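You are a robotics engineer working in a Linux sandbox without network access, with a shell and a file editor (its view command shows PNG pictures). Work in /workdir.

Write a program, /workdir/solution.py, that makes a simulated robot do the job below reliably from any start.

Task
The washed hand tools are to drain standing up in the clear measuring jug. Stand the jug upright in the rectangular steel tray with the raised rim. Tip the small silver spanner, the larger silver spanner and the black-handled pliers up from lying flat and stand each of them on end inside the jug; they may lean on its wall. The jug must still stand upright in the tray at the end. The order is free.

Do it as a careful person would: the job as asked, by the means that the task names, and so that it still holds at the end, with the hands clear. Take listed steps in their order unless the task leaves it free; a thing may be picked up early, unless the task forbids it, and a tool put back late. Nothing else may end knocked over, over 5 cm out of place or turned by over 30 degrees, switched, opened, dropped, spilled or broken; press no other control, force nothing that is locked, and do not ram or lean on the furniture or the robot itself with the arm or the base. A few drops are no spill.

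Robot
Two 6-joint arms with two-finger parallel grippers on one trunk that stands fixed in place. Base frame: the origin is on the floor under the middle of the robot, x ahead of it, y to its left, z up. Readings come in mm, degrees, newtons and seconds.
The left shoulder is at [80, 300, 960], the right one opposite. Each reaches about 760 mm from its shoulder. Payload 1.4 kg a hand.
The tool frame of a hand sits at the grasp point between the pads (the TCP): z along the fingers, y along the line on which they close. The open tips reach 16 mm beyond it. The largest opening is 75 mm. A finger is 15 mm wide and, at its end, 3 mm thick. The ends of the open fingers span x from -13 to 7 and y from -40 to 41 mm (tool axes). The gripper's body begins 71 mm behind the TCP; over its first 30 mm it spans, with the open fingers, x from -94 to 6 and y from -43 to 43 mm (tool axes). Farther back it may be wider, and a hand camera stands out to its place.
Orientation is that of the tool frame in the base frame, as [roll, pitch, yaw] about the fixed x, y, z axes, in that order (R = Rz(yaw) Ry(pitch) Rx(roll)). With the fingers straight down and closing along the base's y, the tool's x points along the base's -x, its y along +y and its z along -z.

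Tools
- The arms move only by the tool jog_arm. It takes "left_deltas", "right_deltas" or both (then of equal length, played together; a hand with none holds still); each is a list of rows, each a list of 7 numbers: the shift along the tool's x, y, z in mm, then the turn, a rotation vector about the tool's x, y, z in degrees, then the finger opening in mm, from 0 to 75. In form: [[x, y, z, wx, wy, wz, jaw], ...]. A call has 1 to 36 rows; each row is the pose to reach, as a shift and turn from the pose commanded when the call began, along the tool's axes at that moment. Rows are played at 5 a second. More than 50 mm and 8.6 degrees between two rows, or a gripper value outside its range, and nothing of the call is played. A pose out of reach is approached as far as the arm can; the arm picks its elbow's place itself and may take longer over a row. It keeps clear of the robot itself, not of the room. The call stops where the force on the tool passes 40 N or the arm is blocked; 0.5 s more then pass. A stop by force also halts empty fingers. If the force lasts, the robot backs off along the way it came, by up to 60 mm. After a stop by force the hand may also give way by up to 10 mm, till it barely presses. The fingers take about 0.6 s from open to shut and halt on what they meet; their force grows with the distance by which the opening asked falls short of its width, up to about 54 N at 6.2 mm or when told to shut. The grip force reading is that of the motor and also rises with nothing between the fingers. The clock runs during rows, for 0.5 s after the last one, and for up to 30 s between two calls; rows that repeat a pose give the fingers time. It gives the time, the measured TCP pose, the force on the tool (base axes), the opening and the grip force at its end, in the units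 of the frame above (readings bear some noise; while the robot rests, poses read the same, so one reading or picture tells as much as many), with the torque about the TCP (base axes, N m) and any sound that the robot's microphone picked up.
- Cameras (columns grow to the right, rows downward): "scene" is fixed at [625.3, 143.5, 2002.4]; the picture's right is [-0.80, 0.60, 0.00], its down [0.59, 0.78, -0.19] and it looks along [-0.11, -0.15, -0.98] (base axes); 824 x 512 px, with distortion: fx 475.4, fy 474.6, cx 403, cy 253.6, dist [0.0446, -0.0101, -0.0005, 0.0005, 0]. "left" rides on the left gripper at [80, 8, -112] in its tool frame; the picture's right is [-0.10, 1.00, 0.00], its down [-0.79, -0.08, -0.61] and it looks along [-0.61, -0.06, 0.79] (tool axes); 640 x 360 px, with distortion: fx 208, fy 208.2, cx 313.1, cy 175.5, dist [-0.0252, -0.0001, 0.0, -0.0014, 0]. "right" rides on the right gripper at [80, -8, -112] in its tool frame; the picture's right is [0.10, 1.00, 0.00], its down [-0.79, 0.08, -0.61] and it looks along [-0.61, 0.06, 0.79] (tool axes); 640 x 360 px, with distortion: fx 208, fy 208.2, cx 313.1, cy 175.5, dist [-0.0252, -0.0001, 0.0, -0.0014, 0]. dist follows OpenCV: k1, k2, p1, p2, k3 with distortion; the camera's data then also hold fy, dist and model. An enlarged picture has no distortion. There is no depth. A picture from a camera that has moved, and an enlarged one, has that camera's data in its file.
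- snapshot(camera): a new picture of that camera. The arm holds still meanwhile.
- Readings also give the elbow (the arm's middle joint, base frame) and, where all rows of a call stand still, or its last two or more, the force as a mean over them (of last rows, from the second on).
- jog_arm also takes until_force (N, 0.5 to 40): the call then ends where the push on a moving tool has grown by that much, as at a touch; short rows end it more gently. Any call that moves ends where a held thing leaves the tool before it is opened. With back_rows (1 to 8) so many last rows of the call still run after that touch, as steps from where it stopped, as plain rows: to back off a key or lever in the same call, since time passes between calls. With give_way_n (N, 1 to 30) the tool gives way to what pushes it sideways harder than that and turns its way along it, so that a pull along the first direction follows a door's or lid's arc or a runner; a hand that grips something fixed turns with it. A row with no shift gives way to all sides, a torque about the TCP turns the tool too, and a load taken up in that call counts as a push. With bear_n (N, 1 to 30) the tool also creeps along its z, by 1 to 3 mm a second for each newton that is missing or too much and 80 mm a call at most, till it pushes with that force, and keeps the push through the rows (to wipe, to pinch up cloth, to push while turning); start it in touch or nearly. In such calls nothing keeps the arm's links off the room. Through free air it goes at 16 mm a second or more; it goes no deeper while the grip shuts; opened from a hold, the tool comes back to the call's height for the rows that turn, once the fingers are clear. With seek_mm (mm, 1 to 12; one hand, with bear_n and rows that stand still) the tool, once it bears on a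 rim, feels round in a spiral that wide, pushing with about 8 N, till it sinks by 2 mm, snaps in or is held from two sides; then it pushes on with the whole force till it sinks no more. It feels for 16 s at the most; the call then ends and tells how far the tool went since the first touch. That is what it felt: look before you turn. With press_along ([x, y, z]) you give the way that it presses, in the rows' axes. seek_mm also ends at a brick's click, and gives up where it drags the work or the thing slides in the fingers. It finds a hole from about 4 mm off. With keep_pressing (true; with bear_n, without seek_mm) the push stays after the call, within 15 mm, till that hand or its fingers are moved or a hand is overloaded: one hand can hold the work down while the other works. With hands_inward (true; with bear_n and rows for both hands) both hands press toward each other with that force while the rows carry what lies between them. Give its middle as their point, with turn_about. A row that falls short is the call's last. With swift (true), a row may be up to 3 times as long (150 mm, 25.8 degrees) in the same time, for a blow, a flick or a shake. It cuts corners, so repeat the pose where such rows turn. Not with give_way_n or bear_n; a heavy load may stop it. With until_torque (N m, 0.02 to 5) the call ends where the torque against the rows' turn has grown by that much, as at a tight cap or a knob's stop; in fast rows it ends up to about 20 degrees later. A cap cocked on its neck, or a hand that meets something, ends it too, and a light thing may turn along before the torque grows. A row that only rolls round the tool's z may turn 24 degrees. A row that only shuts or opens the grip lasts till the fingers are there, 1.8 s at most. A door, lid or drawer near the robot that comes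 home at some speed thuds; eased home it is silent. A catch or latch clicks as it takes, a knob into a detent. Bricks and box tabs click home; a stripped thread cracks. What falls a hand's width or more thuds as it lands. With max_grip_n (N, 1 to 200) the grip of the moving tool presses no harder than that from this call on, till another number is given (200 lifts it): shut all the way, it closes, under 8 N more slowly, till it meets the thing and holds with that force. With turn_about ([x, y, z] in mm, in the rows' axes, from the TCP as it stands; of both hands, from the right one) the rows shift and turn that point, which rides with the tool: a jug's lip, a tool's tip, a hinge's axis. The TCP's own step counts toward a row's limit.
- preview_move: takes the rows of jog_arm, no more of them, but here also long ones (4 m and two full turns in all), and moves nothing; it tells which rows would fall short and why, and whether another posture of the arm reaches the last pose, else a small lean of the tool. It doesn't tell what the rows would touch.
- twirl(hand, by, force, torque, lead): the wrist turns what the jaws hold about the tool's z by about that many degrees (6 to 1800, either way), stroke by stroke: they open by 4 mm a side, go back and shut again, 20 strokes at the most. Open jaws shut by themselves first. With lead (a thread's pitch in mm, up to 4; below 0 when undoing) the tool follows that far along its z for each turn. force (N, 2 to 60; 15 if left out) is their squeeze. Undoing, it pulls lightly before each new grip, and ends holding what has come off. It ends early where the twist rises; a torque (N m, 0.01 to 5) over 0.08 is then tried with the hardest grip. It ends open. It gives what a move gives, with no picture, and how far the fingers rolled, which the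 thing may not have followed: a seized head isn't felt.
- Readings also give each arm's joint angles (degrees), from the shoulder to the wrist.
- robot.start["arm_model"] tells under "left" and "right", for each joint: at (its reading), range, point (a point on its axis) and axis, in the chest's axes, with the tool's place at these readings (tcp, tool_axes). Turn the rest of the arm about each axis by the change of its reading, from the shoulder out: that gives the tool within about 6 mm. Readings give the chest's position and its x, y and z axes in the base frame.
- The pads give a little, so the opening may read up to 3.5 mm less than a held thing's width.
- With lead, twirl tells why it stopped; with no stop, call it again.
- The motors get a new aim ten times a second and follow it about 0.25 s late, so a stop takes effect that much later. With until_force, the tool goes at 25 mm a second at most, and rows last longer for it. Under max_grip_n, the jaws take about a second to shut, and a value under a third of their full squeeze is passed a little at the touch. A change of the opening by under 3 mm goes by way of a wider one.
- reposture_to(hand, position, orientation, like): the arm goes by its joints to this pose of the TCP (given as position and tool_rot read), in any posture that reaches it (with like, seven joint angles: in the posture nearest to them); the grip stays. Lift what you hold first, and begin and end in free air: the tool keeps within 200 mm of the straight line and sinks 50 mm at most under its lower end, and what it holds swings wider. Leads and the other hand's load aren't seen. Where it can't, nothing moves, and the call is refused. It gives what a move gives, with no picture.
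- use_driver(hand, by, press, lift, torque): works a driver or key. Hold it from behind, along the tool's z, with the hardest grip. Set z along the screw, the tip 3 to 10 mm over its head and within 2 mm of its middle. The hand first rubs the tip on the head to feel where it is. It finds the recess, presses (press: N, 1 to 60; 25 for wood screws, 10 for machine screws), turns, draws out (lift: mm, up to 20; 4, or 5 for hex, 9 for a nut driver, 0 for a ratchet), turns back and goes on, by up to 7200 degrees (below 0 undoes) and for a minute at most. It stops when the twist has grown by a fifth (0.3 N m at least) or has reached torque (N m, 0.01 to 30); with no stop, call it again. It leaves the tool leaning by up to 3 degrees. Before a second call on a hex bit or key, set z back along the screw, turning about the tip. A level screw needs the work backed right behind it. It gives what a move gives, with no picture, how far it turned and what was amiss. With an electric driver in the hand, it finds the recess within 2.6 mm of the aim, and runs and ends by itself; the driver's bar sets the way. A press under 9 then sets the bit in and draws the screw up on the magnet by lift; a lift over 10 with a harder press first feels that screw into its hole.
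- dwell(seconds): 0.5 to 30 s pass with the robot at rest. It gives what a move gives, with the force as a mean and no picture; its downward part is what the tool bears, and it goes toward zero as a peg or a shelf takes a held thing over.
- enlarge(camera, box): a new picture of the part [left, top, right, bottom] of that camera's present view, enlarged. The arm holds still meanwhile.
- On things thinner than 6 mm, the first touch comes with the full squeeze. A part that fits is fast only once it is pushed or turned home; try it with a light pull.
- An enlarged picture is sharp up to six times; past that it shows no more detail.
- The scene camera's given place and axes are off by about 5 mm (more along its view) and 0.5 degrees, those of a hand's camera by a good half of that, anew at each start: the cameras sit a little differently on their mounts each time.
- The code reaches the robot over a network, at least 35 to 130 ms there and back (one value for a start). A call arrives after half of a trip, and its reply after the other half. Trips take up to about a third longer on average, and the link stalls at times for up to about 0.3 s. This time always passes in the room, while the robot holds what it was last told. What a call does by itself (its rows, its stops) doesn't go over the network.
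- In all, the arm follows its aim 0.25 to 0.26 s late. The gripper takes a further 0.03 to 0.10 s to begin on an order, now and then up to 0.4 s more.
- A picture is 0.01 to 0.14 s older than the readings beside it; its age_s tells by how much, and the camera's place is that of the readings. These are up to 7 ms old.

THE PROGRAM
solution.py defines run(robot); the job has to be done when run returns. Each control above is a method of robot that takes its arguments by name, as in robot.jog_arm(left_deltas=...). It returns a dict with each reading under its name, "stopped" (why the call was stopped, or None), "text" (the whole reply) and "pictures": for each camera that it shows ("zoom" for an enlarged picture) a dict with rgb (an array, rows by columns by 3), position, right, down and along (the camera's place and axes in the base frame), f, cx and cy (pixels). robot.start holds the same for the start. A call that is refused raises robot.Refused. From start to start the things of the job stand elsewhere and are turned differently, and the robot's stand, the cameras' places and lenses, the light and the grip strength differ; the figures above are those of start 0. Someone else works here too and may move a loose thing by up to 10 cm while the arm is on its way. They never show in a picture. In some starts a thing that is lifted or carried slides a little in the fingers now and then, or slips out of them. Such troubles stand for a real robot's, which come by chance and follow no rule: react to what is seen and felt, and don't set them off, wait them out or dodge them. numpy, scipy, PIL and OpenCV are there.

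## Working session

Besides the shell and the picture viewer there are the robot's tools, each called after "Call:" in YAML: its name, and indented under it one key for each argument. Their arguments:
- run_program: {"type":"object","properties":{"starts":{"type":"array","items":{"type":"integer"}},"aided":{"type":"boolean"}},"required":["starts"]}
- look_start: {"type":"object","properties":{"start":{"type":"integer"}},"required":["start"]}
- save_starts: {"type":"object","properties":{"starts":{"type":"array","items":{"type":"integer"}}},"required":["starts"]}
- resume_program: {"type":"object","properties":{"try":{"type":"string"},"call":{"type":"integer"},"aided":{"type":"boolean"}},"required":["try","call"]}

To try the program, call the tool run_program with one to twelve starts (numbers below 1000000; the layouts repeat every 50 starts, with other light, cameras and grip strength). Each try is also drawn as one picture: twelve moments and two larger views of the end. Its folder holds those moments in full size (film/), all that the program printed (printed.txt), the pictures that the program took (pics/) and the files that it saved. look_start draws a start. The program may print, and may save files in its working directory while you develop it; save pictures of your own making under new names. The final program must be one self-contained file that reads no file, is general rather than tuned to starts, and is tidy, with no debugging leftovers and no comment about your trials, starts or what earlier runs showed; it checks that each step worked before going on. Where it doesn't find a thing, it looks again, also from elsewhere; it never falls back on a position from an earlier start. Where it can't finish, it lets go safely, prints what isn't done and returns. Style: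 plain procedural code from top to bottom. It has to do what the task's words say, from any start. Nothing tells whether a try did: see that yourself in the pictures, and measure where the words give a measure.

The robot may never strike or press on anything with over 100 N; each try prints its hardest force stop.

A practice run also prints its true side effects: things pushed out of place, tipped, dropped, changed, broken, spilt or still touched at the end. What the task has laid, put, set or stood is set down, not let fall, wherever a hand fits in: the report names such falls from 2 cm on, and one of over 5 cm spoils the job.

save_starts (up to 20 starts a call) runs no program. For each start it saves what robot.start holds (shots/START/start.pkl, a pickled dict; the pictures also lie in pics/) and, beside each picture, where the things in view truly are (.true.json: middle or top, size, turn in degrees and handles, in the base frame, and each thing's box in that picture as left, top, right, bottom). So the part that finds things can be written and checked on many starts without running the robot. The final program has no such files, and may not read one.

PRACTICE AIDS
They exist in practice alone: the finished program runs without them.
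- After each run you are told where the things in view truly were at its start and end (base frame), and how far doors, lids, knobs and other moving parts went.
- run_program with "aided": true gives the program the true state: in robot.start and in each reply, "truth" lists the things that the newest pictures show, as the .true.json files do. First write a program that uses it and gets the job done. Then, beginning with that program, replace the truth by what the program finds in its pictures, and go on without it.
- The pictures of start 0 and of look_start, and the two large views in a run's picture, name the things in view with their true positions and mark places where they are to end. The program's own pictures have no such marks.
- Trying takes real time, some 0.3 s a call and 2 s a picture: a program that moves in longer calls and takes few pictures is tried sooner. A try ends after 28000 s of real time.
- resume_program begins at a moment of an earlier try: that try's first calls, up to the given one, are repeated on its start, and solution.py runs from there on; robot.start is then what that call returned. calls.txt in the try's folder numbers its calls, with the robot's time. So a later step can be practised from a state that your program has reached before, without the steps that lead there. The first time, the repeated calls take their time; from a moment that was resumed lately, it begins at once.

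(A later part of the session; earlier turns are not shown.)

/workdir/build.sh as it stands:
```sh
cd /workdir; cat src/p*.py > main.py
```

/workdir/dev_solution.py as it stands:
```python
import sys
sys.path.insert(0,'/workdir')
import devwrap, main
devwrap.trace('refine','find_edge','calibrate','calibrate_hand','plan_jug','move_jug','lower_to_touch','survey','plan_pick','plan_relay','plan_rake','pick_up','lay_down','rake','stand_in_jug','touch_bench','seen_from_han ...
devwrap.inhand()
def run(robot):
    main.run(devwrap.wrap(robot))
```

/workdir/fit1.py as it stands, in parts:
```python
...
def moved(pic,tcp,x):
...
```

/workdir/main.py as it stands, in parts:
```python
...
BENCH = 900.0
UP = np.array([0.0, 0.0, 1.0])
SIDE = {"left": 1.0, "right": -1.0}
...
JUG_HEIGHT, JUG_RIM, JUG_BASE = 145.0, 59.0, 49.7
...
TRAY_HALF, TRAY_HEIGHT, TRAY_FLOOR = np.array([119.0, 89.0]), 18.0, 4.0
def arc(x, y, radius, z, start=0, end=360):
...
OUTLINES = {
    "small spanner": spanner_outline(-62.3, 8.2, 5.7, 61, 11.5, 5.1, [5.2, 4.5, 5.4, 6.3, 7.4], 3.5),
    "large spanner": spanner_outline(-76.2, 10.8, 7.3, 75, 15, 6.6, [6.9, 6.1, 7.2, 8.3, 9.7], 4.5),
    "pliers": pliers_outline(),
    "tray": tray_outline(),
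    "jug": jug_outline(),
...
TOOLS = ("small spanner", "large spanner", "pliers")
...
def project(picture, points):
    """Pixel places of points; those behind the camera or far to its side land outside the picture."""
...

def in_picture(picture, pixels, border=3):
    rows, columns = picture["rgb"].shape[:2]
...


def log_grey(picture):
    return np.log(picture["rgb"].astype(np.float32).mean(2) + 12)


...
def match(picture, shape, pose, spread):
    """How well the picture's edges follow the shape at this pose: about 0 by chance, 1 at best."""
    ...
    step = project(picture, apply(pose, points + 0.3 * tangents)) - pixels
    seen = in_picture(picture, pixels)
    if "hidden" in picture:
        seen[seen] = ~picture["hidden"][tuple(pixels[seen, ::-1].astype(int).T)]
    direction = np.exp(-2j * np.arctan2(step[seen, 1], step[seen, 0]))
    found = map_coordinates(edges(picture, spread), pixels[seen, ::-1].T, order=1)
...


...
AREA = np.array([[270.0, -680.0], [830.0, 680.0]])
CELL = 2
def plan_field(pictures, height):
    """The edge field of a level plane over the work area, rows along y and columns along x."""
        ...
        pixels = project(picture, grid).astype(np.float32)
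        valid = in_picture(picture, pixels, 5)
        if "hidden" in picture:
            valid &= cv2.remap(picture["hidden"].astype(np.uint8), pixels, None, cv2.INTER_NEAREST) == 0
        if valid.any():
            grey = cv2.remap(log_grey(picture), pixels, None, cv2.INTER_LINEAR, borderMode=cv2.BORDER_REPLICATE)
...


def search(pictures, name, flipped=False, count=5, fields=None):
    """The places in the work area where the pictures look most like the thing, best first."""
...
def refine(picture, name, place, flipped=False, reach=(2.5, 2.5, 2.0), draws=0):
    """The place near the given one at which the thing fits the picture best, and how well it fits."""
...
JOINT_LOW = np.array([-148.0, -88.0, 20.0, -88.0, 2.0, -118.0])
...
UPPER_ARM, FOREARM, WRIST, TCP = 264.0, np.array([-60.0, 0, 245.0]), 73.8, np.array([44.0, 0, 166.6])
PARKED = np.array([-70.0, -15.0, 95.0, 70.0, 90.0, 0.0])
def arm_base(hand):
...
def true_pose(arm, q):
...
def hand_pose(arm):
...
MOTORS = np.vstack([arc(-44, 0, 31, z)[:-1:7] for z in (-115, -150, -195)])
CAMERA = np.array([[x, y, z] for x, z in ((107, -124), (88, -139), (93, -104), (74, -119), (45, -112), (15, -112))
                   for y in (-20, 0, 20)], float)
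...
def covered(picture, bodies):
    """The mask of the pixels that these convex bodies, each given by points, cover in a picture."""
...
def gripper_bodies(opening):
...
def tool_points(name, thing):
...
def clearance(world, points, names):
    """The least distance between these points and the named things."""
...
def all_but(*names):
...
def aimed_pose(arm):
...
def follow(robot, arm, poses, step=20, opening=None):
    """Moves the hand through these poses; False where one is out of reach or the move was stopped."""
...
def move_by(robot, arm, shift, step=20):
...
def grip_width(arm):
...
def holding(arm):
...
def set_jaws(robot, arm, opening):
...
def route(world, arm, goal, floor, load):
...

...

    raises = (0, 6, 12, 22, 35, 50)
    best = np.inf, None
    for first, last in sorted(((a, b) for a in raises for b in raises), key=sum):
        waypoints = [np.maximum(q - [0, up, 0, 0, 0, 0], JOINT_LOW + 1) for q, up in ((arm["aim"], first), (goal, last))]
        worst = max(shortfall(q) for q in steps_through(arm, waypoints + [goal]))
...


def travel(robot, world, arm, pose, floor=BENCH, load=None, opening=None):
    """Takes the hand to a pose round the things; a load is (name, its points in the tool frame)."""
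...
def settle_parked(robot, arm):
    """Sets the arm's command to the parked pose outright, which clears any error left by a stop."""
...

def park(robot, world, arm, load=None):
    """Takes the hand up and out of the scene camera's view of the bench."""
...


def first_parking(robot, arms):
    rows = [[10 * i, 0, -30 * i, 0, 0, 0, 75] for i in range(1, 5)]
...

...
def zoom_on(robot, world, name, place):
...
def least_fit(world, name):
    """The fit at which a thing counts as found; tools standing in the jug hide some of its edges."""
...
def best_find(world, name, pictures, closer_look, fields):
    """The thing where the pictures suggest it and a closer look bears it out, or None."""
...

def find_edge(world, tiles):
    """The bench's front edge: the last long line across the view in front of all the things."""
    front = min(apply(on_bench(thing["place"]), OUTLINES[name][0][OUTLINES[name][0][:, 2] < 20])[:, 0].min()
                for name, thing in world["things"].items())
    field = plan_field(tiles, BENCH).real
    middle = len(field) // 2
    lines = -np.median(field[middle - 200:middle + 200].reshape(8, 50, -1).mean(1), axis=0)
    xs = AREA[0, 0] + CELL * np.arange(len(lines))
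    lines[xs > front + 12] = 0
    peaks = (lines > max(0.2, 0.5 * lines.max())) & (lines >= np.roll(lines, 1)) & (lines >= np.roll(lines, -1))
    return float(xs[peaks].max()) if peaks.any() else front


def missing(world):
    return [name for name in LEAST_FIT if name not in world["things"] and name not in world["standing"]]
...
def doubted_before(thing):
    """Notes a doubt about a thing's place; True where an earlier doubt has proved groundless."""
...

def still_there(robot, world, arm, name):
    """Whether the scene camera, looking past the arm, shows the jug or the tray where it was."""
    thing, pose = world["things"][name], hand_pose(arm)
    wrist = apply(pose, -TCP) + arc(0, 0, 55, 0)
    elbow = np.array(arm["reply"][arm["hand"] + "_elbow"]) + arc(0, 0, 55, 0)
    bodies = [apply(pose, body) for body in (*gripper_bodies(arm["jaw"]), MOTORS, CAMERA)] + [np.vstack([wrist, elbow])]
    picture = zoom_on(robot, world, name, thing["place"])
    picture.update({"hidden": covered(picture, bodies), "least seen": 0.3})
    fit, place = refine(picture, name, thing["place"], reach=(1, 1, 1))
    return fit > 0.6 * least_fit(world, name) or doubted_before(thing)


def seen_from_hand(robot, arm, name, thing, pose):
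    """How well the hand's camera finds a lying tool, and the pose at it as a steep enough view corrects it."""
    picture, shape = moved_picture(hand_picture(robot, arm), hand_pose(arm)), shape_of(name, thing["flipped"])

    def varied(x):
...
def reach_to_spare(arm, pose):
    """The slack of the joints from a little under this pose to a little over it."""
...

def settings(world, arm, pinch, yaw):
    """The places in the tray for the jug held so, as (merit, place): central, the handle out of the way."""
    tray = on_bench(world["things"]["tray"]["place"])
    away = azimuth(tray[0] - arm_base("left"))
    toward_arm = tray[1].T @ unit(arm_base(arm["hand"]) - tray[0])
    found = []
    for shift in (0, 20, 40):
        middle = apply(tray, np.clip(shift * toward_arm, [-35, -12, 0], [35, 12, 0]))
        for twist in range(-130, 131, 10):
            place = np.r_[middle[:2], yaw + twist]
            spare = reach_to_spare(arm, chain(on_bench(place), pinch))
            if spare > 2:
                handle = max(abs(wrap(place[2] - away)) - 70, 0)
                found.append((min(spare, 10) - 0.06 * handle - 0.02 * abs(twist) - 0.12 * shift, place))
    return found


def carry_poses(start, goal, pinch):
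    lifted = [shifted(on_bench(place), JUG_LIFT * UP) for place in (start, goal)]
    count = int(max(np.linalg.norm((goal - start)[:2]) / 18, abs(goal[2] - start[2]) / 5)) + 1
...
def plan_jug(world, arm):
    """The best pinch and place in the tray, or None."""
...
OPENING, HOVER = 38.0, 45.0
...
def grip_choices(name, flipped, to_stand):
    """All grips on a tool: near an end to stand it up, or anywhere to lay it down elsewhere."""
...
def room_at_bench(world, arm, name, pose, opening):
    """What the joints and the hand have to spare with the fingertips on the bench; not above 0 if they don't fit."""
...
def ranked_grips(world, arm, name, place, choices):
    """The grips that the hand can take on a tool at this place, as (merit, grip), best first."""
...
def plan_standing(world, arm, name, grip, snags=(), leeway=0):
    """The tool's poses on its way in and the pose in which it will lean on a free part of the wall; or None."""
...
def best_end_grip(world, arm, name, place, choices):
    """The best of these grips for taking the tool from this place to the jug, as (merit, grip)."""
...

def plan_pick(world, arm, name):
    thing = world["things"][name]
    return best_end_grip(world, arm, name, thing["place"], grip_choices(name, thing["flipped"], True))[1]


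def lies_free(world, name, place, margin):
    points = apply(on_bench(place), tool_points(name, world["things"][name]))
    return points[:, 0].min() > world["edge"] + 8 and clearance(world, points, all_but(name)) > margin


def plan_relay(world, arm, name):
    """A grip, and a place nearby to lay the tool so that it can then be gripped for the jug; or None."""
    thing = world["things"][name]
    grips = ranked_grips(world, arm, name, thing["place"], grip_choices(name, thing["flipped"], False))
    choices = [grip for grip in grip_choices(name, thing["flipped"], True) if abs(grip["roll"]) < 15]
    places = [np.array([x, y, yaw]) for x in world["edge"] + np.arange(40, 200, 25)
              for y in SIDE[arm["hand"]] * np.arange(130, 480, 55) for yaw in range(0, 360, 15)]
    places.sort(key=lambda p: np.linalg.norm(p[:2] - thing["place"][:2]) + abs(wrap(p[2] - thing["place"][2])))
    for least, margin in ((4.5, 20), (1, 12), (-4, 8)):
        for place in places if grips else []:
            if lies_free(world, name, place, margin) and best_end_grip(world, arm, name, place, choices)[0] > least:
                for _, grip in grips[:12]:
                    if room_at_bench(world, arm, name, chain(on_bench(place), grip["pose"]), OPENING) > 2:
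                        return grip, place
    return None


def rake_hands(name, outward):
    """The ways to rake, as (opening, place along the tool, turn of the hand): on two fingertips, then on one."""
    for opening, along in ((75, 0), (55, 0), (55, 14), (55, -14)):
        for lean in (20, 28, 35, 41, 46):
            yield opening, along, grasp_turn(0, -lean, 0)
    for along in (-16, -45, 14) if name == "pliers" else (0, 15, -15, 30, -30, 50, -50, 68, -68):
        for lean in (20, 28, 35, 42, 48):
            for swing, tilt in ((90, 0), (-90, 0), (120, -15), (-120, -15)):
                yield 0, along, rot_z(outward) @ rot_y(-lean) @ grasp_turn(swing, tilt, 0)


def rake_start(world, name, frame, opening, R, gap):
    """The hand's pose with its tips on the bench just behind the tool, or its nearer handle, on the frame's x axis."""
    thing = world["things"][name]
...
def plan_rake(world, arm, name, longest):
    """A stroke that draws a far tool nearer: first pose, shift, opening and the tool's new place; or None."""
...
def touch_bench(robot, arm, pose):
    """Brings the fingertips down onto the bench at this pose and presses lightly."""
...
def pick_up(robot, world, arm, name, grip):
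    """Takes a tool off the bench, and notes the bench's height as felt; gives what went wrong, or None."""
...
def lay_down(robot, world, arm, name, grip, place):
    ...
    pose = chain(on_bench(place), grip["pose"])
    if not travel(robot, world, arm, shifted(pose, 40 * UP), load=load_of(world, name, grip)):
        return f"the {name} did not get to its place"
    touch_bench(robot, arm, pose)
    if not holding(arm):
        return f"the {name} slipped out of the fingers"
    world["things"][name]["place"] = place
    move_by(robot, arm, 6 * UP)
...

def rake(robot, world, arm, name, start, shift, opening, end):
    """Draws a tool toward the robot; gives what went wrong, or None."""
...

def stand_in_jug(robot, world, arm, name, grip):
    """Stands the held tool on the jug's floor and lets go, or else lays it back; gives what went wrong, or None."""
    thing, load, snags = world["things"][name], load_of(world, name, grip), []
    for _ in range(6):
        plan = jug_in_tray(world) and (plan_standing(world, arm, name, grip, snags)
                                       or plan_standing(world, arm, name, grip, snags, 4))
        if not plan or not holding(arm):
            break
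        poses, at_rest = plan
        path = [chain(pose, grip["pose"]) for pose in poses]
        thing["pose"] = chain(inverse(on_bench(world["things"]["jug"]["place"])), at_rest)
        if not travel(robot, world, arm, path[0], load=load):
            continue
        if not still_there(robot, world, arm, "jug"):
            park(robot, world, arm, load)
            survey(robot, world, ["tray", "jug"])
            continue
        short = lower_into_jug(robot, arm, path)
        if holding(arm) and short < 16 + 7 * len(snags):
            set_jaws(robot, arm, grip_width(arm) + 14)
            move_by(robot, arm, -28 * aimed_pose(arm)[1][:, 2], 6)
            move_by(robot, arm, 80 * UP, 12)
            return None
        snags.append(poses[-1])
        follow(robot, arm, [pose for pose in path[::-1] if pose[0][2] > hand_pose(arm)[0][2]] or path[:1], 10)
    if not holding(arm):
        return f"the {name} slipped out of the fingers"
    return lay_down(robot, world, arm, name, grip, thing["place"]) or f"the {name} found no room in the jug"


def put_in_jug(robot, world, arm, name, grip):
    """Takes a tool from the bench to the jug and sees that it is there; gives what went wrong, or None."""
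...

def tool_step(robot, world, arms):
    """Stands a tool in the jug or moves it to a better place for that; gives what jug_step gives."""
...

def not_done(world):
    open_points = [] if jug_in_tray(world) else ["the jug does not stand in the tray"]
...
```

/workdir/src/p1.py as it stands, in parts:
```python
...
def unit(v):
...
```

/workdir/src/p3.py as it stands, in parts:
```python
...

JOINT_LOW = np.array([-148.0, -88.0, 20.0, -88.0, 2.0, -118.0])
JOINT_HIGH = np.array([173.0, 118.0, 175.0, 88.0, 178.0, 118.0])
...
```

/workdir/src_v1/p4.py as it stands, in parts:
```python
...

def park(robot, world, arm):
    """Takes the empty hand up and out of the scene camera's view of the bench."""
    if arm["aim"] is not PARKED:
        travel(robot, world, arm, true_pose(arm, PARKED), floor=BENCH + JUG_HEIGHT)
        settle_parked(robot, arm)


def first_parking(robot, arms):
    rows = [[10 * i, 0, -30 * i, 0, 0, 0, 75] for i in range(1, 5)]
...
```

```bash
cd /workdir && cp dev_solution.py solution.py
sed -i 's/JOINT_LOW = np.array(\[-148.0, -88.0, 20.0,/JOINT_LOW = np.array([-148.0, -88.0, 30.0,/' src/p3.py && sh build.sh && cat t_jug.py | head -20 && python - <<'EOF'
from t_jug import *
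for s in range(20):
    w=layout(s); t=w['things']['tray']['place']; print(int(np.linalg.norm(t[:2]-[60,300])),end='/'); print(int(np.linalg.norm(t[:2]-[60,-300])),end=' ')
print()
w=layout(3); a=new_arm('left')
for d in (420,460,500,600,640,660,680,700,720,740):
    p=np.array([60,300])+d*rot_z(-35)[:2,0]; w['things']['jug']['place']=np.r_[p,-35]; w['things']['tray']['place']=np.r_[p,90]
    print(d,[(n[0],sorted({g['tilt'] for g in grip_choices(n,False,True) if g['roll']==0 and plan_standing(w,a,n,g)})) for n in TOOLS])
EOF
```

```text
from t_find import *
import json
def layout(s):
    t=json.load(open(f'shots/{s}/pics/000_scene.true.json'))['things']; T={}; edge=None
    for x in t:
        n={'measuring jug':'jug','circlip pliers':'pliers','drying tray':'tray'}.get(x['name'])
        if x['name']=='spanner': n='small' if x['size'][0]<160 else 'large'
        if n and 'centre' in x: T[n]=x
        if x['name']=='spanners drawer': edge=x['handles'][0][0]+15
    w={'things':{N[k]:{'place':true_place(T,k),'flipped':False} for k in T},'edge':edge,'standing':{}}
    if 'tray' not in w['things']: w['things']['tray']={'place':np.array([620,-40,0.]),'flipped':False}
    if edge is None: w['edge']=w['things']['pliers']['place'][0]-250
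    return w
if __name__=='__main__':
  print(apply(forward('left',PARKED),hand_points(75)).min(0),forward('left',PARKED)[0])
  for s in range(20):
    w=layout(s); a=new_arm('right'); t=time.time(); p=plan_jug(w,a)
    if p is None: print(s,None); continue
    j=w['things']['jug']['place']; tray=on_bench(w['things']['tray']['place'])[0]
    print(s,int(w['edge']),len(pinches(w,a)),'ang',int(azimuth(p[0][0])),'tilt',int(np.degrees(np.arccos(-p[0][1][2,2]))),'twist',p[1][2]-j[2],'handle',int(wrap(p[1][2]-azimuth(tray-arm_base('left')))),joints_for(a,chain(on_bench(j),p[0])),joints_for(a,chain(on_bench(p[1]),p[0])),round(time.time()-t,1),[None if v is None else int(np.linalg.norm(v[0]-tray)) for v in [viewpoint(w,a,tray,r) for r in(-80,0,80)]])
551/578 493/568 606/526 655/617 573/559 485/478 480/517 521/593 602/586 654/673 627/653 514/514 538/640 507/575 492/525 524/529 491/543 598/530 512/544 638/579 
420 [('s', [12, 18, 24, 30]), ('l', [12, 18, 24, 30]), ('p', [0, 8, 16, 24])]
460 [('s', [12, 18, 24, 30]), ('l', [12, 18, 24, 30]), ('p', [0, 8, 16, 24])]
500 [('s', [12, 18, 24, 30]), ('l', [12, 18, 24, 30]), ('p', [0, 8, 16, 24])]
600 [('s', [12, 18, 24, 30]), ('l', [12, 18, 24, 30]), ('p', [0, 8, 16, 24])]
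640 [('s', [12, 18, 24]), ('l', [12, 18, 24]), ('p', [0, 8, 16])]
660 [('s', [12, 18]), ('l', [12, 18]), ('p', [0, 8, 16])]
680 [('s', [12]), ('l', [12]), ('p', [0, 8])]
700 [('s', []), ('l', []), ('p', [0, 8])]
720 [('s', []), ('l', []), ('p', [0])]
740 [('s', []), ('l', []), ('p', [])]
```

```bash
cd /workdir && cat > sub.py <<'EOF'
def sub(f,a,b):
    f='/workdir/src/'+f+'.py'; s=open(f).read(); assert s.count(a)==1,(f,a,s.count(a)); open(f,'w').write(s.replace(a,b))
def between(f,a,b,new):
    f='/workdir/src/'+f+'.py'; s=open(f).read(); i=s.index(a); j=s.index(b,i+1) if b else len(s); open(f,'w').write(s[:i]+new+s[j:])
EOF
python - <<'EOF'
from sub import *
# still_there
between('p5','def still_there','def seen_from_hand','''def still_there(robot, world, arm, name):
    """False where the scene camera, looking past the arm, shows that the jug or the tray has moved."""
    thing, pose = world["things"][name], hand_pose(arm)
    wrist = apply(pose, -TCP) + arc(0, 0, 60, 0)
    elbow = np.array(arm["reply"][arm["hand"] + "_elbow"]) + arc(0, 0, 60, 0)
    bodies = [apply(pose, body) for body in (*gripper_bodies(arm["jaw"]), MOTORS, CAMERA)]
    picture = zoom_on(robot, world, name, thing["place"])
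    picture.update({"hidden": covered(picture, bodies + [np.vstack([wrist, elbow, bodies[3]])]), "least seen": 0.3})
    if refine(picture, name, thing["place"], reach=(1, 1, 1))[0] > 0.6 * least_fit(world, name):
        return True
    in_sight = visible(picture, project(picture, apply(on_bench(thing["place"]), OUTLINES[name][0]))).mean() > 0.5
    elsewhere = best_find(world, name, [picture], lambda place: {**picture, "least seen": 0.6}, {})
    return not (in_sight or elsewhere) or doubted_before(thing)


''')
sub('p2','''def log_grey(picture):''','''def visible(picture, pixels, border=3):
    """Which of these pixels lie in the picture and are not hidden by the robot."""
    rows, columns = picture["rgb"].shape[:2]
    seen = ((pixels >= border) & (pixels < [columns - border, rows - border])).all(-1)
    if "hidden" in picture:
        seen[seen] = ~picture["hidden"][tuple(pixels[seen][:, ::-1].astype(int).T)]
    return seen


def log_grey(picture):''')
between('p2','def in_picture','def visible','')
sub('p2','''    seen = in_picture(picture, pixels)
    if "hidden" in picture:
        seen[seen] = ~picture["hidden"][tuple(pixels[seen, ::-1].astype(int).T)]
''','''    seen = visible(picture, pixels)
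''')
sub('p2','''        valid = in_picture(picture, pixels, 5)
        if "hidden" in picture:
            valid &= cv2.remap(picture["hidden"].astype(np.uint8), pixels, None, cv2.INTER_NEAREST) == 0
''','''        valid = visible(picture, pixels, 5)
''')
# park without load
between('p4','def park(','def first_parking','''def park(robot, world, arm):
    """Takes the empty hand up and out of the scene camera's view of the bench."""
    if arm["aim"] is not PARKED:
        travel(robot, world, arm, true_pose(arm, PARKED), BENCH + JUG_HEIGHT)
        settle_parked(robot, arm)


''')
between('p8','def stand_in_jug','def put_in_jug','''def stand_in_jug(robot, world, arm, name, grip):
    """Stands the held tool on the jug's floor and lets go, or else lays it back; gives what went wrong, or None."""
    thing, snags, trouble = world["things"][name], [], f"the {name} found no room in the jug"
    for _ in range(5):
        plan = plan_standing(world, arm, name, grip, snags) or plan_standing(world, arm, name, grip, snags, 4)
        if not plan:
            break
        poses, at_rest = plan
        path = [chain(pose, grip["pose"]) for pose in poses]
        thing["pose"] = chain(inverse(on_bench(world["things"]["jug"]["place"])), at_rest)
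        if not travel(robot, world, arm, path[0], load=load_of(world, name, grip)) or not holding(arm):
            break
        if not still_there(robot, world, arm, "jug"):
            trouble = "the jug is no longer where it was seen"
            break
        short = lower_into_jug(robot, arm, path)
        if not holding(arm):
            break
        if short < 16 + 7 * len(snags):
            set_jaws(robot, arm, grip_width(arm) + 14)
            move_by(robot, arm, -28 * aimed_pose(arm)[1][:, 2], 6)
            move_by(robot, arm, 80 * UP, 12)
            return None
        snags.append(poses[-1])
        follow(robot, arm, [pose for pose in path[::-1] if pose[0][2] > hand_pose(arm)[0][2]] or path[:1], 10)
    if not holding(arm):
        return f"the {name} slipped out of the fingers"
    return lay_down(robot, world, arm, name, grip, thing["place"]) or trouble


''')
sub('p8','''    if not travel(robot, world, arm, shifted(pose, 40 * UP), load=load_of(world, name, grip)):
        return f"the {name} did not get to its place"
    touch_bench(robot, arm, pose)
    if not holding(arm):
        return f"the {name} slipped out of the fingers"
''','''    arrived = travel(robot, world, arm, shifted(pose, 40 * UP), load=load_of(world, name, grip))
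    if arrived and holding(arm):
        touch_bench(robot, arm, pose)
    if not holding(arm):
        return f"the {name} slipped out of the fingers"
    if not arrived:
        return f"the {name} did not get to its place"
''')
# route
sub('p4','''    raises = (0, 6, 12, 22, 35, 50)
''','''    raises, raising = (0, 6, 12, 20, 30, 42, 60, 80), np.array([0, 0.6, 0.7, 0, 0, 0])
''')
sub('p4','np.maximum(q - [0, up, 0, 0, 0, 0], JOINT_LOW + 1) for q, up in','np.maximum(q - up * raising, JOINT_LOW + 1) for q, up in')
# jug place
between('p6','def settings','def carry_poses','''def settings(world, arm, pinch, yaw):
    """The places in the tray for the jug held so, as (merit, place): central and handy for the tools' arm."""
    tray = on_bench(world["things"]["tray"]["place"])
    tools_side = sum(thing["place"][1] for name, thing in world["things"].items() if name in TOOLS)
    shoulder = arm_base("left" if tools_side >= 0 else "right")
    found = []
    for toward, shift in ((shoulder, 0), (shoulder, 25), (shoulder, 60), (arm_base(arm["hand"]), 20), (arm_base(arm["hand"]), 40)):
        middle = apply(tray, np.clip(shift * unit(toward - tray[0]) @ tray[1], [-42, -14, 0], [42, 14, 0]))
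        merit = -0.1 * np.linalg.norm(middle - tray[0]) - 0.2 * max(np.linalg.norm(middle - shoulder) - 625, 0)
        for twist in range(-130, 131, 10):
            place = np.r_[middle[:2], yaw + twist]
            spare = reach_to_spare(arm, chain(on_bench(place), pinch))
            if spare > 2:
                handle = max(abs(wrap(place[2] - azimuth(middle - shoulder))) - 70, 0)
                found.append((merit + min(spare, 10) - 0.06 * handle - 0.02 * abs(twist), place))
    return found


''')
# relay and pass
between('p7','def plan_pick','def rake_hands','''def plan_pick(world, arm, name):
    """A grip with which to take the tool straight to the jug, or None; one on the tray's rim is relaid first."""
    thing = world["things"][name]
    if clearance(world, apply(on_bench(thing["place"]), tool_points(name, thing)), ["tray"]) < 0:
        return None
    return best_end_grip(world, arm, name, thing["place"], grip_choices(name, thing["flipped"], True))[1]


def lies_free(world, name, place, margin):
    points = apply(on_bench(place), tool_points(name, world["things"][name]))
    return (points[:, 0].min() > world["edge"] + 8 and clearance(world, points, all_but(name)) > margin
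            and (np.abs(apply(inverse(on_bench(world["things"]["tray"]["place"])), points[0])[:2]) > TRAY_HALF).any())


def plan_laying(world, arm, name, ys, merit_of):
    """A grip, and the nearest free place of some merit, at one of these y, to lay the tool; or None."""
    thing = world["things"][name]
    grips = [grip for _, grip in ranked_grips(world, arm, name, thing["place"], grip_choices(name, thing["flipped"], False))]
    places = [np.array([x, y, yaw]) for x in world["edge"] + np.arange(40, 200, 25) for y in ys for yaw in range(0, 360, 15)]
    places.sort(key=lambda p: np.linalg.norm(p[:2] - thing["place"][:2]) + abs(wrap(p[2] - thing["place"][2])))
    for least, margin in ((4.5, 20), (1, 12), (-4, 8)):
        for place in places if grips else []:
            if lies_free(world, name, place, margin) and merit_of(place) > least:
                for grip in grips[:12]:
                    if room_at_bench(world, arm, name, chain(on_bench(place), grip["pose"]), OPENING) > 2:
                        return grip, place
    return None


def plan_relay(world, arm, name):
    """A grip, and a place to lay the tool so that the same hand can then take it to the jug; or None."""
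    choices = [grip for grip in grip_choices(name, world["things"][name]["flipped"], True) if abs(grip["roll"]) < 15]
    return plan_laying(world, arm, name, SIDE[arm["hand"]] * np.arange(130, 480, 55),
                       lambda place: best_end_grip(world, arm, name, place, choices)[0])


def plan_passing(world, arm, other, name):
    """A grip, and a place to lay the tool for the other hand, where that one is nearer to the jug; or None."""
    things = world["things"]
    if things["jug"]["place"][1] * SIDE[other["hand"]] < 0:
        return None
    choices = [grip for grip in grip_choices(name, things[name]["flipped"], False) if not grip["roll"]]
    return plan_laying(world, arm, name, np.arange(-160, 161, 40),
                       lambda place: max([-99] + [merit + 5 for merit, _ in ranked_grips(world, other, name, place, choices)]))


''')
between('p9','def tool_step','def not_done','''def plan_tools(world, arms):
    """The next thing to do with a tool, as (action, arm, name, what else the action needs), or None."""
    lying = [name for name in TOOLS if name in world["things"]]
    for crowded in (False, True):
        for name in lying:
            view = {**world, "things": {key: thing for key, thing in world["things"].items()
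                                        if not (crowded and key in lying and key != name)}}
            near, far = nearer_first(arms, world["things"][name])
            for arm in (near, far):
                if grip := plan_pick(view, arm, name):
                    return put_in_jug, arm, name, [grip]
            for arm in (near, far):
                if laying := plan_relay(view, arm, name):
                    return relay, arm, name, laying
            if laying := plan_passing(view, near, far, name):
                return relay, near, name, laying
            for arm in (near, far):
                if stroke := plan_rake(view, arm, name, 50 if crowded else 190):
                    return rake, arm, name, stroke
    return None


def tool_step(robot, world, arms):
    """Stands a tool in the jug or moves it to a better place for that; gives what jug_step gives."""
    plan = plan_tools(world, arms)
    if plan is None:
        return False, "the remaining tools are not seen or are out of reach"
    action, arm, name, details = plan
    return True, action(robot, world, arm, name, *details)


''')
sub('p8','def rake(robot','''def relay(robot, world, arm, name, grip, place):
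    """Lays a tool in another place; gives what went wrong, or None."""
    return pick_up(robot, world, arm, name, grip) or lay_down(robot, world, arm, name, grip, place)


def rake(robot''')
EOF
sh build.sh; cat > t_stress.py <<'EOF'
from t_jug import *
def arms_for(rng,k):
    A={h:new_arm(h) for h in SIDE}
    if k>=20:
        for a in A.values(): a['offsets']=rng.normal(size=6)*[.5,.5,.5,2.5,2,2.5]; a['shift']=rng.normal(size=3)*[9,7,4]
    return A
def solve(w,A):
    o=[]
    for it in range(22):
        waiting=[n for n in TOOLS if n in w['things']]
        if not waiting: return True,o
        p=plan_tools(w,A)
        if p is None: return False,o+['FAIL',{n:w['things'][n]['place'].round().astype(int).tolist() for n in waiting},w['edge'],w['things']['jug']['place'].round().tolist()]
        act,a,n,r=p; h='R' if a['hand']=='right' else ''
        if act is put_in_jug:
            g=r[0]; P=plan_standing(w,a,n,g)[1]; w['standing'][n]=w['things'].pop(n); w['standing'][n]['pose']=chain(inverse(on_bench(w['things']['jug']['place'])),P); o.append(h+n[0]+(f"b{g['roll']}" if g['roll'] else ''))
        elif act is relay: o.append(f"{h}{n[0]}:lay({np.linalg.norm(r[1][:2]-w['things'][n]['place'][:2]):.0f})"); w['things'][n]['place']=r[1]
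        else: o.append(f"{h}{n[0]}:rake{r[2]}({np.linalg.norm(r[3][:2]-w['things'][n]['place'][:2]):.0f})"); w['things'][n]['place']=r[3]
    return False,o
def case(k,movable=TOOLS+('tray','jug')):
    rng=np.random.default_rng(k); w=layout(k%20); A=arms_for(rng,k); T=w['things']; n=''
    if k%20==3: T['tray']['place']=np.array([636,-96,-74.])
    for m in TOOLS: T[m]['flipped']=bool(rng.integers(2)) and m!='pliers'
    if k>=20:
        n=movable[rng.integers(len(movable))]; p0=T[n]['place']
        for _ in range(500):
            ang=rng.uniform(0,6.283); p=p0+np.r_[rng.uniform(30,100)*np.array([np.cos(ang),np.sin(ang)]),rng.uniform(-70,70)]
            pts=apply(on_bench(p),shape_of(n,T[n]['flipped'])[0][::2])
            if pts[:,0].min()>w['edge']+8 and clearance(w,pts,all_but(n))>3 and pts[:,0].max()<w['edge']+(340 if n in TOOLS else 320): T[n]['place']=p; break
    for a in nearer_first(A,T['jug']):
        p=plan_jug(w,a)
        if p: T['jug']['place']=p[1]+np.r_[rng.normal(size=2)*5,0]; return w,A,n
    return None,A,(n,T['jug']['place'],T['tray']['place'])
if __name__=='__main__':
    for k in range(int(sys.argv[1]),int(sys.argv[2])):
        t=time.time(); w,A,n=case(k)
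        if w is None: print(k,'no jug plan',n); continue
        ok,o=solve(w,A)
        if k<20 or not ok or len(o)>7: print(k,n[:2],ok,*o,f'{time.time()-t:.0f}s',flush=True)
EOF
(timeout 570 python t_stress.py 0 20 > /tmp/s1.txt 2>&1 &); timeout 560 python t_stress.py 20 100; cat /tmp/s1.txt
```

```text
23 tr True Rs:lay(490) Rs l:rake75(90) l:lay(209) Rl:lay(525) Rl p:rake0(46) pb-20 12s
79 tr True s:lay(252) Rs:lay(210) Rs l:lay(138) Rl:lay(255) Rl p:rake0(70) p:lay(38) pb-10 17s
0  True s l p:lay(29) pb10 1s
1  True s l:lay(30) l pb-10 2s
2  True s:lay(5) s l pb-10 1s
3  True s:lay(28) s l:rake75(80) l p:rake0(39) pb-20 3s
4  True s l:lay(36) l pb-10 1s
5  True s:lay(30) s l pb-10 2s
6  True s l p:lay(87) p 1s
7  True s l p:lay(73) pb-10 1s
8  True s l:rake0(60) l p:rake0(120) pb10 2s
9  True s:rake75(70) s l:rake0(21) l p:rake0(130) pb10 2s
10  True s l:rake75(140) l p:rake0(32) pb-20 1s
11  True s l:lay(25) l pb10 2s
12  True s l:lay(93) l p:lay(41) pb10 2s
13  True s:lay(9) s l p 1s
14  True s:lay(8) s l pb-20 2s
15  True s l:lay(6) l pb20 1s
16  True s l p:lay(29) pb10 2s
17  True s l pb10 1s
18  True s l:lay(33) l pb-20 1s
19  True s:lay(23) s l p:rake0(25) pb-20 1s
```

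```bash
cd /workdir && cat > t_fp.py <<'EOF'
from t_cal2 import *
for run in sys.argv[1:]:
    F=sorted(glob.glob(f'runs/{run}/pics/*_zoom.png')); tiles=[load(f) for f in F[:4]]
    T={}
    for l in open(f'runs/{run}/log.txt'):
        m=re.match(r'refine\(pic (.*?) \[.*?\] (False|True) \(5.*-> \(([\d.]+),\[(.*?)\]',l)
        if m and m.group(1) not in T: T[m.group(1)]={'place':np.array(m.group(4).split(),float),'flipped':m.group(2)=='True','fit':float(m.group(3))}
        if l.startswith('find_edge'): edge=float(l.split('->')[1].split()[0])
    fields={}; o=[]
    for n in TOOLS+('jug',):
        c=[]
        for fl in ((False,True) if n!='jug' else (False,)):
            for s,p in search(tiles,n,fl,25,fields):
                if min(np.linalg.norm(p[:2]-t['place'][:2]) for k,t in T.items() if k!='tray')<75: continue
                if p[0]<edge: continue
                t=min(tiles,key=lambda t:np.linalg.norm(project(t,on_bench(p)[0])-[412,256]))
                f,q=refine(t,n,p,fl); c.append((round(f,2),round(float(s),2),q.astype(int).tolist()))
        t=min(tiles,key=lambda t:np.linalg.norm(project(t,on_bench(T[n]['place'])[0])-[412,256]))
        o.append(f"{n[:2]} true {T[n]['fit']}/{refine(t,n,T[n]['place'],T[n]['flipped'])[0]:.2f} false {max(c)}")
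    print(run[4:],int(edge),*o,sep=' | ')
EOF
python t_fp.py 016_start3 016_start4 016_start8 016_start12 015_start9 015_start14 015_start19; python hi.py 016_start8 | grep -n "hover\|rake" | cut -c1-150
```

```text
8:81 hover(small {place:[514.9 300.3 290.2] ([497.4 347.9 916.7],.)) -> (0.67,([498.6 350.1 916.7],.)) 
15:126 plan_rake(large 190) -> (([636.6 310.5 915.8],.),[-108.4 -24.1 0. ],55,[527.1 271.8 282.5]) 
16:128 hover(large {place:[624.7 293.5 282.5] ([636.6 310.5 915.8],.)) -> (0.63,([636.6 310.5 915.8],.)) 
17:143 rake -> None 
19:152 hover(large {place:[524.5 271.4 284.5] ([509.3 330.2 916.7],.)) -> (0.71,([510.4 332.5 916.7],.)) 
26:195 plan_rake(pliers 190) -> (([740.6 270.9 915.2],.),[-201. 0.9 0. ],0,[496.5 252.2 269.7]) 
27:198 hover(pliers {place:[686.5 251.3 269.7] ([740.6 270.9 915.2],.)) -> (0.41,([740.6 270.9 915.2],.)) 
28:198 rake -> the pliers is no longer where it was seen 
29:204 plan_rake(pliers 190) -> (([740.7 270.9 915.2],.),[-201. 1.1 0. ],0,[496.5 252.4 269.7]) 
30:207 hover(pliers {place:[686.5 251.4 269.7] ([740.7 270.9 915.2],.)) -> (0.41,([740.7 270.9 915.2],.)) 
31:221 rake -> None 
33:230 hover(pliers {place:[506.6 254.6 268.7] ([490.1 317. 916. ],.)) -> (0.54,([485.1 316.1 916. ],.)) Traceback (most recent call last):
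  File "/workdir/t_fp.py", line 19, in <module>
    o.append(f"{n[:2]} true {T[n]['fit']}/{refine(t,n,T[n]['place'],T[n]['flipped'])[0]:.2f} false {max(c)}")
                                                                                                    ~~~^^^
ValueError: max() iterable argument is empty
```

```bash
cd /workdir && sed -i 's/false {max(c)}/false {max(c+[(0,)])}/; s/search(tiles,n,fl,25,fields)/search(tiles,n,fl,60,fields)/' t_fp.py && python t_fp.py 016_start3 016_start4 016_start8 016_start12 015_start9 015_start14 015_start19
```

```text
start3 | 474 | sm true 0.84/0.82 false (0.54, 0.51, [709, -23, 287]) | la true 0.76/0.82 false (0.42, 0.4, [732, -106, 102]) | pl true 0.7/0.62 false (0,) | ju true 0.06/0.58 false (0.28, 0.2, [771, -530, 28])
start4 | 382 | sm true 0.83/0.71 false (0.52, 0.5, [428, 13, 262]) | la true 0.78/0.67 false (0.4, 0.39, [425, -1, 259]) | pl true 0.76/0.77 false (0.38, 0.36, [417, -8, 273]) | ju true 0.55/0.59 false (0.4, 0.24, [782, 100, 312])
start8 | 450 | sm true 0.78/0.79 false (0.58, 0.56, [449, -354, 260]) | la true 0.74/0.77 false (0.55, 0.44, [451, -389, 97]) | pl true 0.66/0.58 false (0.43, 0.42, [458, -364, 260]) | ju true 0.65/0.68 false (0.26, 0.26, [595, -78, 165])
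start12 | 370 | sm true 0.84/0.82 false (0.57, 0.57, [501, -523, 276]) | la true 0.79/0.79 false (0.49, 0.49, [468, -566, 262]) | pl true 0.69/0.63 false (0.5, 0.5, [491, -565, 92]) | ju true 0.52/0.50 false (0.36, 0.23, [768, 342, 306])
start9 | 464 | sm true 0.73/0.61 false (0.6, 0.36, [606, -606, 102]) | la true 0.82/0.73 false (0.49, 0.3, [596, -593, 275]) | pl true 0.72/0.73 false (0.44, 0.3, [593, -591, 93]) | ju true 0.68/0.60 false (0.26, 0.16, [778, 58, 340])
start14 | 347 | sm true 0.81/0.71 false (0.66, 0.5, [349, 25, 78]) | la true 0.83/0.67 false (0.54, 0.34, [348, 21, 80]) | pl true 0.79/0.74 false (0.37, 0.34, [364, 43, 86]) | ju true 0.61/0.62 false (0.32, 0.28, [555, 46, 213])
start19 | 438 | sm true 0.72/0.64 false (0.56, 0.54, [474, -21, 59]) | la true 0.77/0.70 false (0.47, 0.45, [485, -1, 233]) | pl true 0.76/0.79 false (0.42, 0.4, [454, -32, 247]) | ju true 0.71/0.66 false (0.32, 0.28, [668, -72, 194])
```

```bash
cd /workdir && cat > t_edge.py <<'EOF'
from t_cal2 import *
ims=[]
for run in sys.argv[1:]:
    F=sorted(glob.glob(f'runs/{run}/pics/*_zoom.png')); tiles=[load(f) for f in F[:4]]
    field=plan_field(tiles,BENCH).real; m=len(field)//2
    lines=-np.median(field[m-200:m+200].reshape(8,50,-1).mean(1),axis=0); xs=AREA[0,0]+CELL*np.arange(len(lines))
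    pk=(lines>0.1)&(lines>=np.roll(lines,1))&(lines>=np.roll(lines,-1))&(xs<560)
    print(run,[(int(x),round(float(l),2)) for x,l in zip(xs[pk],lines[pk])])
    X,Y=np.meshgrid(np.arange(290,530.),np.arange(-450,450.,1.5)); G=np.stack([X,Y,0*X+900],-1); im=np.zeros(X.shape+(3,),np.uint8)
    for t in tiles:
        uv=project(t,G).astype(np.float32); v=visible(t,uv); im[v]=cv2.remap(t['rgb'],uv,None,cv2.INTER_LINEAR)[v]
    ims.append(np.clip(im[...,::-1]*1.8,0,255).astype(np.uint8))
cv2.imwrite('/tmp/o.png',np.hstack(ims))
EOF
python t_edge.py 016_start3 016_start4 016_start8 016_start12 015_start9 015_start14 015_start19; python lg.py 016_start3 28 40 jug | cut -c1-140; grep "^refine(pic jug\|^best_find(jug" runs/016_start3/log.txt | head -6 | cut -c1-120
```

```text
016_start3 [(418, 0.77), (426, 0.72), (444, 0.35), (448, 0.36), (460, 0.51), (474, 0.59)]
016_start4 [(382, 0.6)]
016_start8 [(444, 0.85), (450, 0.82), (466, 0.33), (482, 0.57), (514, 0.12)]
016_start12 [(272, 0.46), (278, 0.58), (284, 0.55), (288, 0.39), (302, 0.32), (306, 0.39), (318, 0.47), (324, 0.41), (344, 0.32), (362, 0.4), (370, 0.43)]
015_start9 [(394, 0.11), (400, 0.14), (404, 0.16), (464, 0.72), (554, 0.12)]
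015_start14 [(378, 0.21)]
015_start19 [(428, 0.25), (434, 0.25), (438, 0.25), (476, 0.49)]
#28 scene jug[579,-449,972]y-99t0z900
#34 scene jug[579,-449,972]y-99t0z900
best_find(jug (pic,pic,pic,pic) {4.0:.,142.0:.}) -> {place:[578.6 -435.4 260.8],flipped:False,fit:0.60} 
CAL right [0.7 0.5 0.1 1.2 2.1 0.5] [-0.1 0.6 1.5] (0.44,0.65)
calibrate_hand(right) -> True [2.8s]
 #38 t47.4 l n30 err [-2.6 3.6 1.9] [0.1 0.4 -0.1] at [478.9 -15.3 1111.6] w75.0/75 g0.0 
#39 left jug[579,-449,972]y-99t0z900
 #40 t52.1 l n20 err [-1. -0.4 -2. ] [-0. 0.2 0.3] at [491.5 1.5 1106.8] w75.0/75 g0.2 
refine(pic jug [ 548. -344. 258.] False) -> (0.61,[ 546. -343.8 260.9]) [0.0s]
best_find(jug (pic,pic,pic,pic) {18.0:.,4.0:.,142.0:.}) -> {place:[ 546. -343.8 260.9],flipped:False,fit:0.61} [0.9s]
refine(pic jug [ 546. -343.8 260.9] False (5,5,4) 300) -> (0.06,[ 544. -351.7 264.5]) [0.1s]
refine(pic jug [ 580. -436. 258.] False) -> (0.60,[ 578.6 -435.4 260.8]) [0.0s]
best_find(jug (pic,pic,pic,pic) {4.0:.,142.0:.}) -> {place:[ 578.6 -435.4 260.8],flipped:False,fit:0.60} [0.8s]
refine(pic jug [ 578.6 -435.4 260.8] False (5,5,4) 300) -> (0.60,[ 578.4 -435.6 261.1]) [0.1s]
```

View /tmp/o.png

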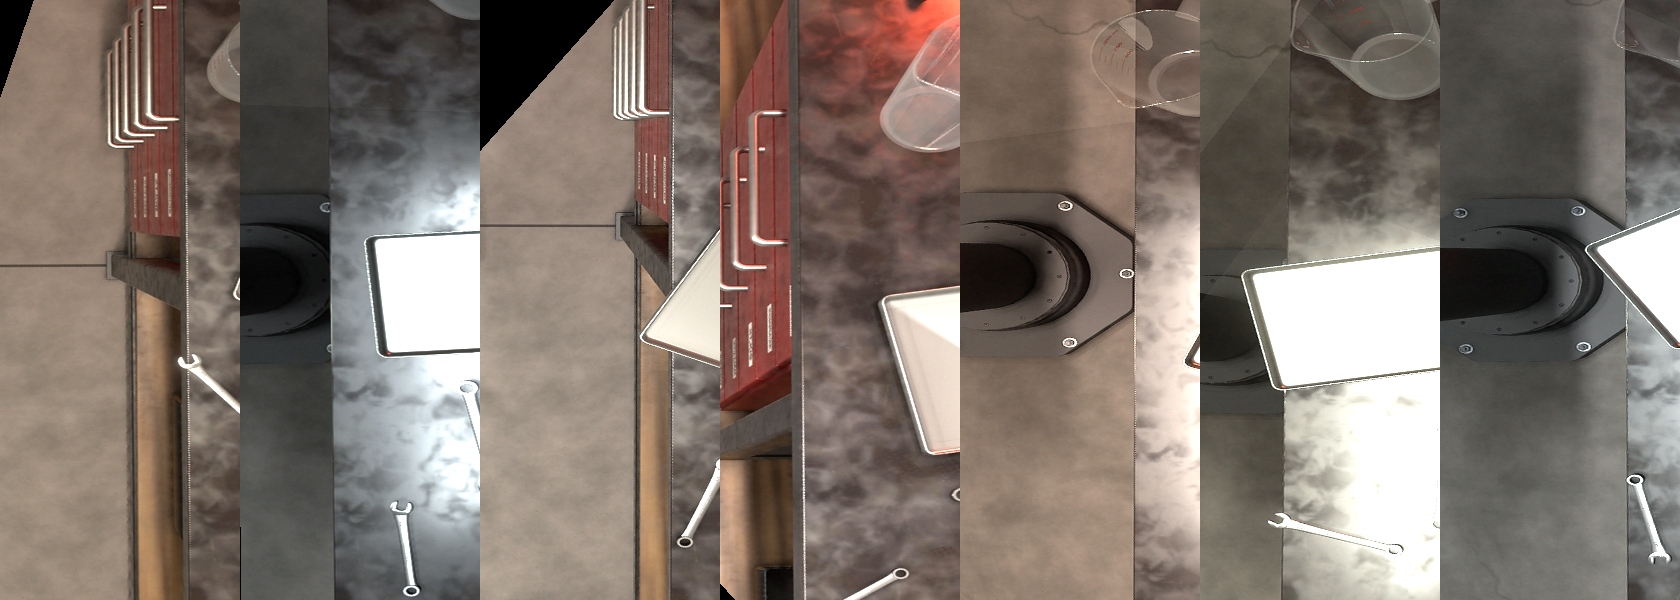

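```bash
cd /workdir && python - <<'EOF'
from sub import *
between('p5','def find_edge','def missing','''def find_edge(world, tiles):
    """The bench's front edge: the last long line across the view in front of the middles of all the things."""
    front = min(thing["place"][0] for thing in world["things"].values())
    field = plan_field(tiles, BENCH).real
    middle = len(field) // 2
    lines = -np.median(field[middle - 200:middle + 200].reshape(8, 50, -1).mean(1), axis=0)
    xs = AREA[0, 0] + CELL * np.arange(len(lines))
    lines[xs > front] = 0
    peaks = (lines > max(0.15, 0.35 * lines.max())) & (lines >= np.roll(lines, 1)) & (lines >= np.roll(lines, -1))
    return float(xs[peaks].max()) if peaks.any() else front - 30


''')
sub('p6','''            if spare > 2:
                handle =''','''            if spare > 2 and middle[0] > min(world["edge"] + 55, tray[0][0] - 1):
                handle =''')
s=open('t_fp.py').read()
s=s.replace("c.append((round(f,2),round(float(s),2),q.astype(int).tolist()))","c.append((round(f,2),cross(t,n,q,fl),q.astype(int).tolist()))")
s=s.replace("""{refine(t,n,T[n]['place'],T[n]['flipped'])[0]:.2f} false {max(c+[(0,)])}")""","""{cross(t,n,refine(t,n,T[n]['place'],T[n]['flipped'])[1],T[n]['flipped'])} false {max(c+[(0,0)])[:2]} {max([(0,0)]+[x[:2] for x in c if x[0]>.4],key=lambda x:x[1])}")""")
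s=s.replace("for run in","def cross(t,n,q,fl):\n    P,D,W=shape_of(n,fl); return round(match(t,(P,D,W*D[:,1]**2),on_bench(q),1),2)\nfor run in",1).replace("for n in TOOLS+('jug',)","for n in TOOLS").replace("if p[0]<edge: continue","if p[0]<edge-10: continue")
open('t_fp.py','w').write(s)
EOF
sh build.sh; python t_fp.py 016_start3 016_start4 016_start8 016_start12 015_start9 015_start14 015_start19
```

```text
start3 | 474 | sm true 0.84/0.8 false (0.54, 0.24) (0.54, 0.24) | la true 0.76/0.76 false (0.5, -0.02) (0.42, 0.41) | pl true 0.7/0.29 false (0, 0) (0, 0)
start4 | 382 | sm true 0.83/0.65 false (0.52, 0.16) (0.42, 0.26) | la true 0.78/0.56 false (0.4, 0.3) (0, 0) | pl true 0.76/0.55 false (0.38, -0.08) (0, 0)
start8 | 450 | sm true 0.78/0.7 false (0.58, 0.25) (0.55, 0.39) | la true 0.74/0.71 false (0.58, 0.04) (0.56, 0.4) | pl true 0.66/0.39 false (0.46, -0.04) (0.43, 0.06)
start12 | 370 | sm true 0.84/0.76 false (0.57, 0.29) (0.49, 0.34) | la true 0.79/0.72 false (0.49, 0.12) (0.44, 0.26) | pl true 0.69/0.25 false (0.5, -0.13) (0, 0)
start9 | 464 | sm true 0.73/0.6 false (0.6, 0.16) (0.52, 0.39) | la true 0.82/0.73 false (0.49, 0.24) (0.49, 0.24) | pl true 0.72/0.5 false (0.44, -0.02) (0, 0)
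start14 | 347 | sm true 0.81/0.57 false (0.66, 0.02) (0.43, 0.25) | la true 0.83/0.62 false (0.54, 0.03) (0.5, 0.18) | pl true 0.79/0.47 false (0.45, -0.13) (0, 0)
start19 | 438 | sm true 0.72/0.53 false (0.56, 0.14) (0.54, 0.56) | la true 0.77/0.47 false (0.47, 0.17) (0.41, 0.35) | pl true 0.76/0.59 false (0.42, 0.03) (0.42, 0.03)
```

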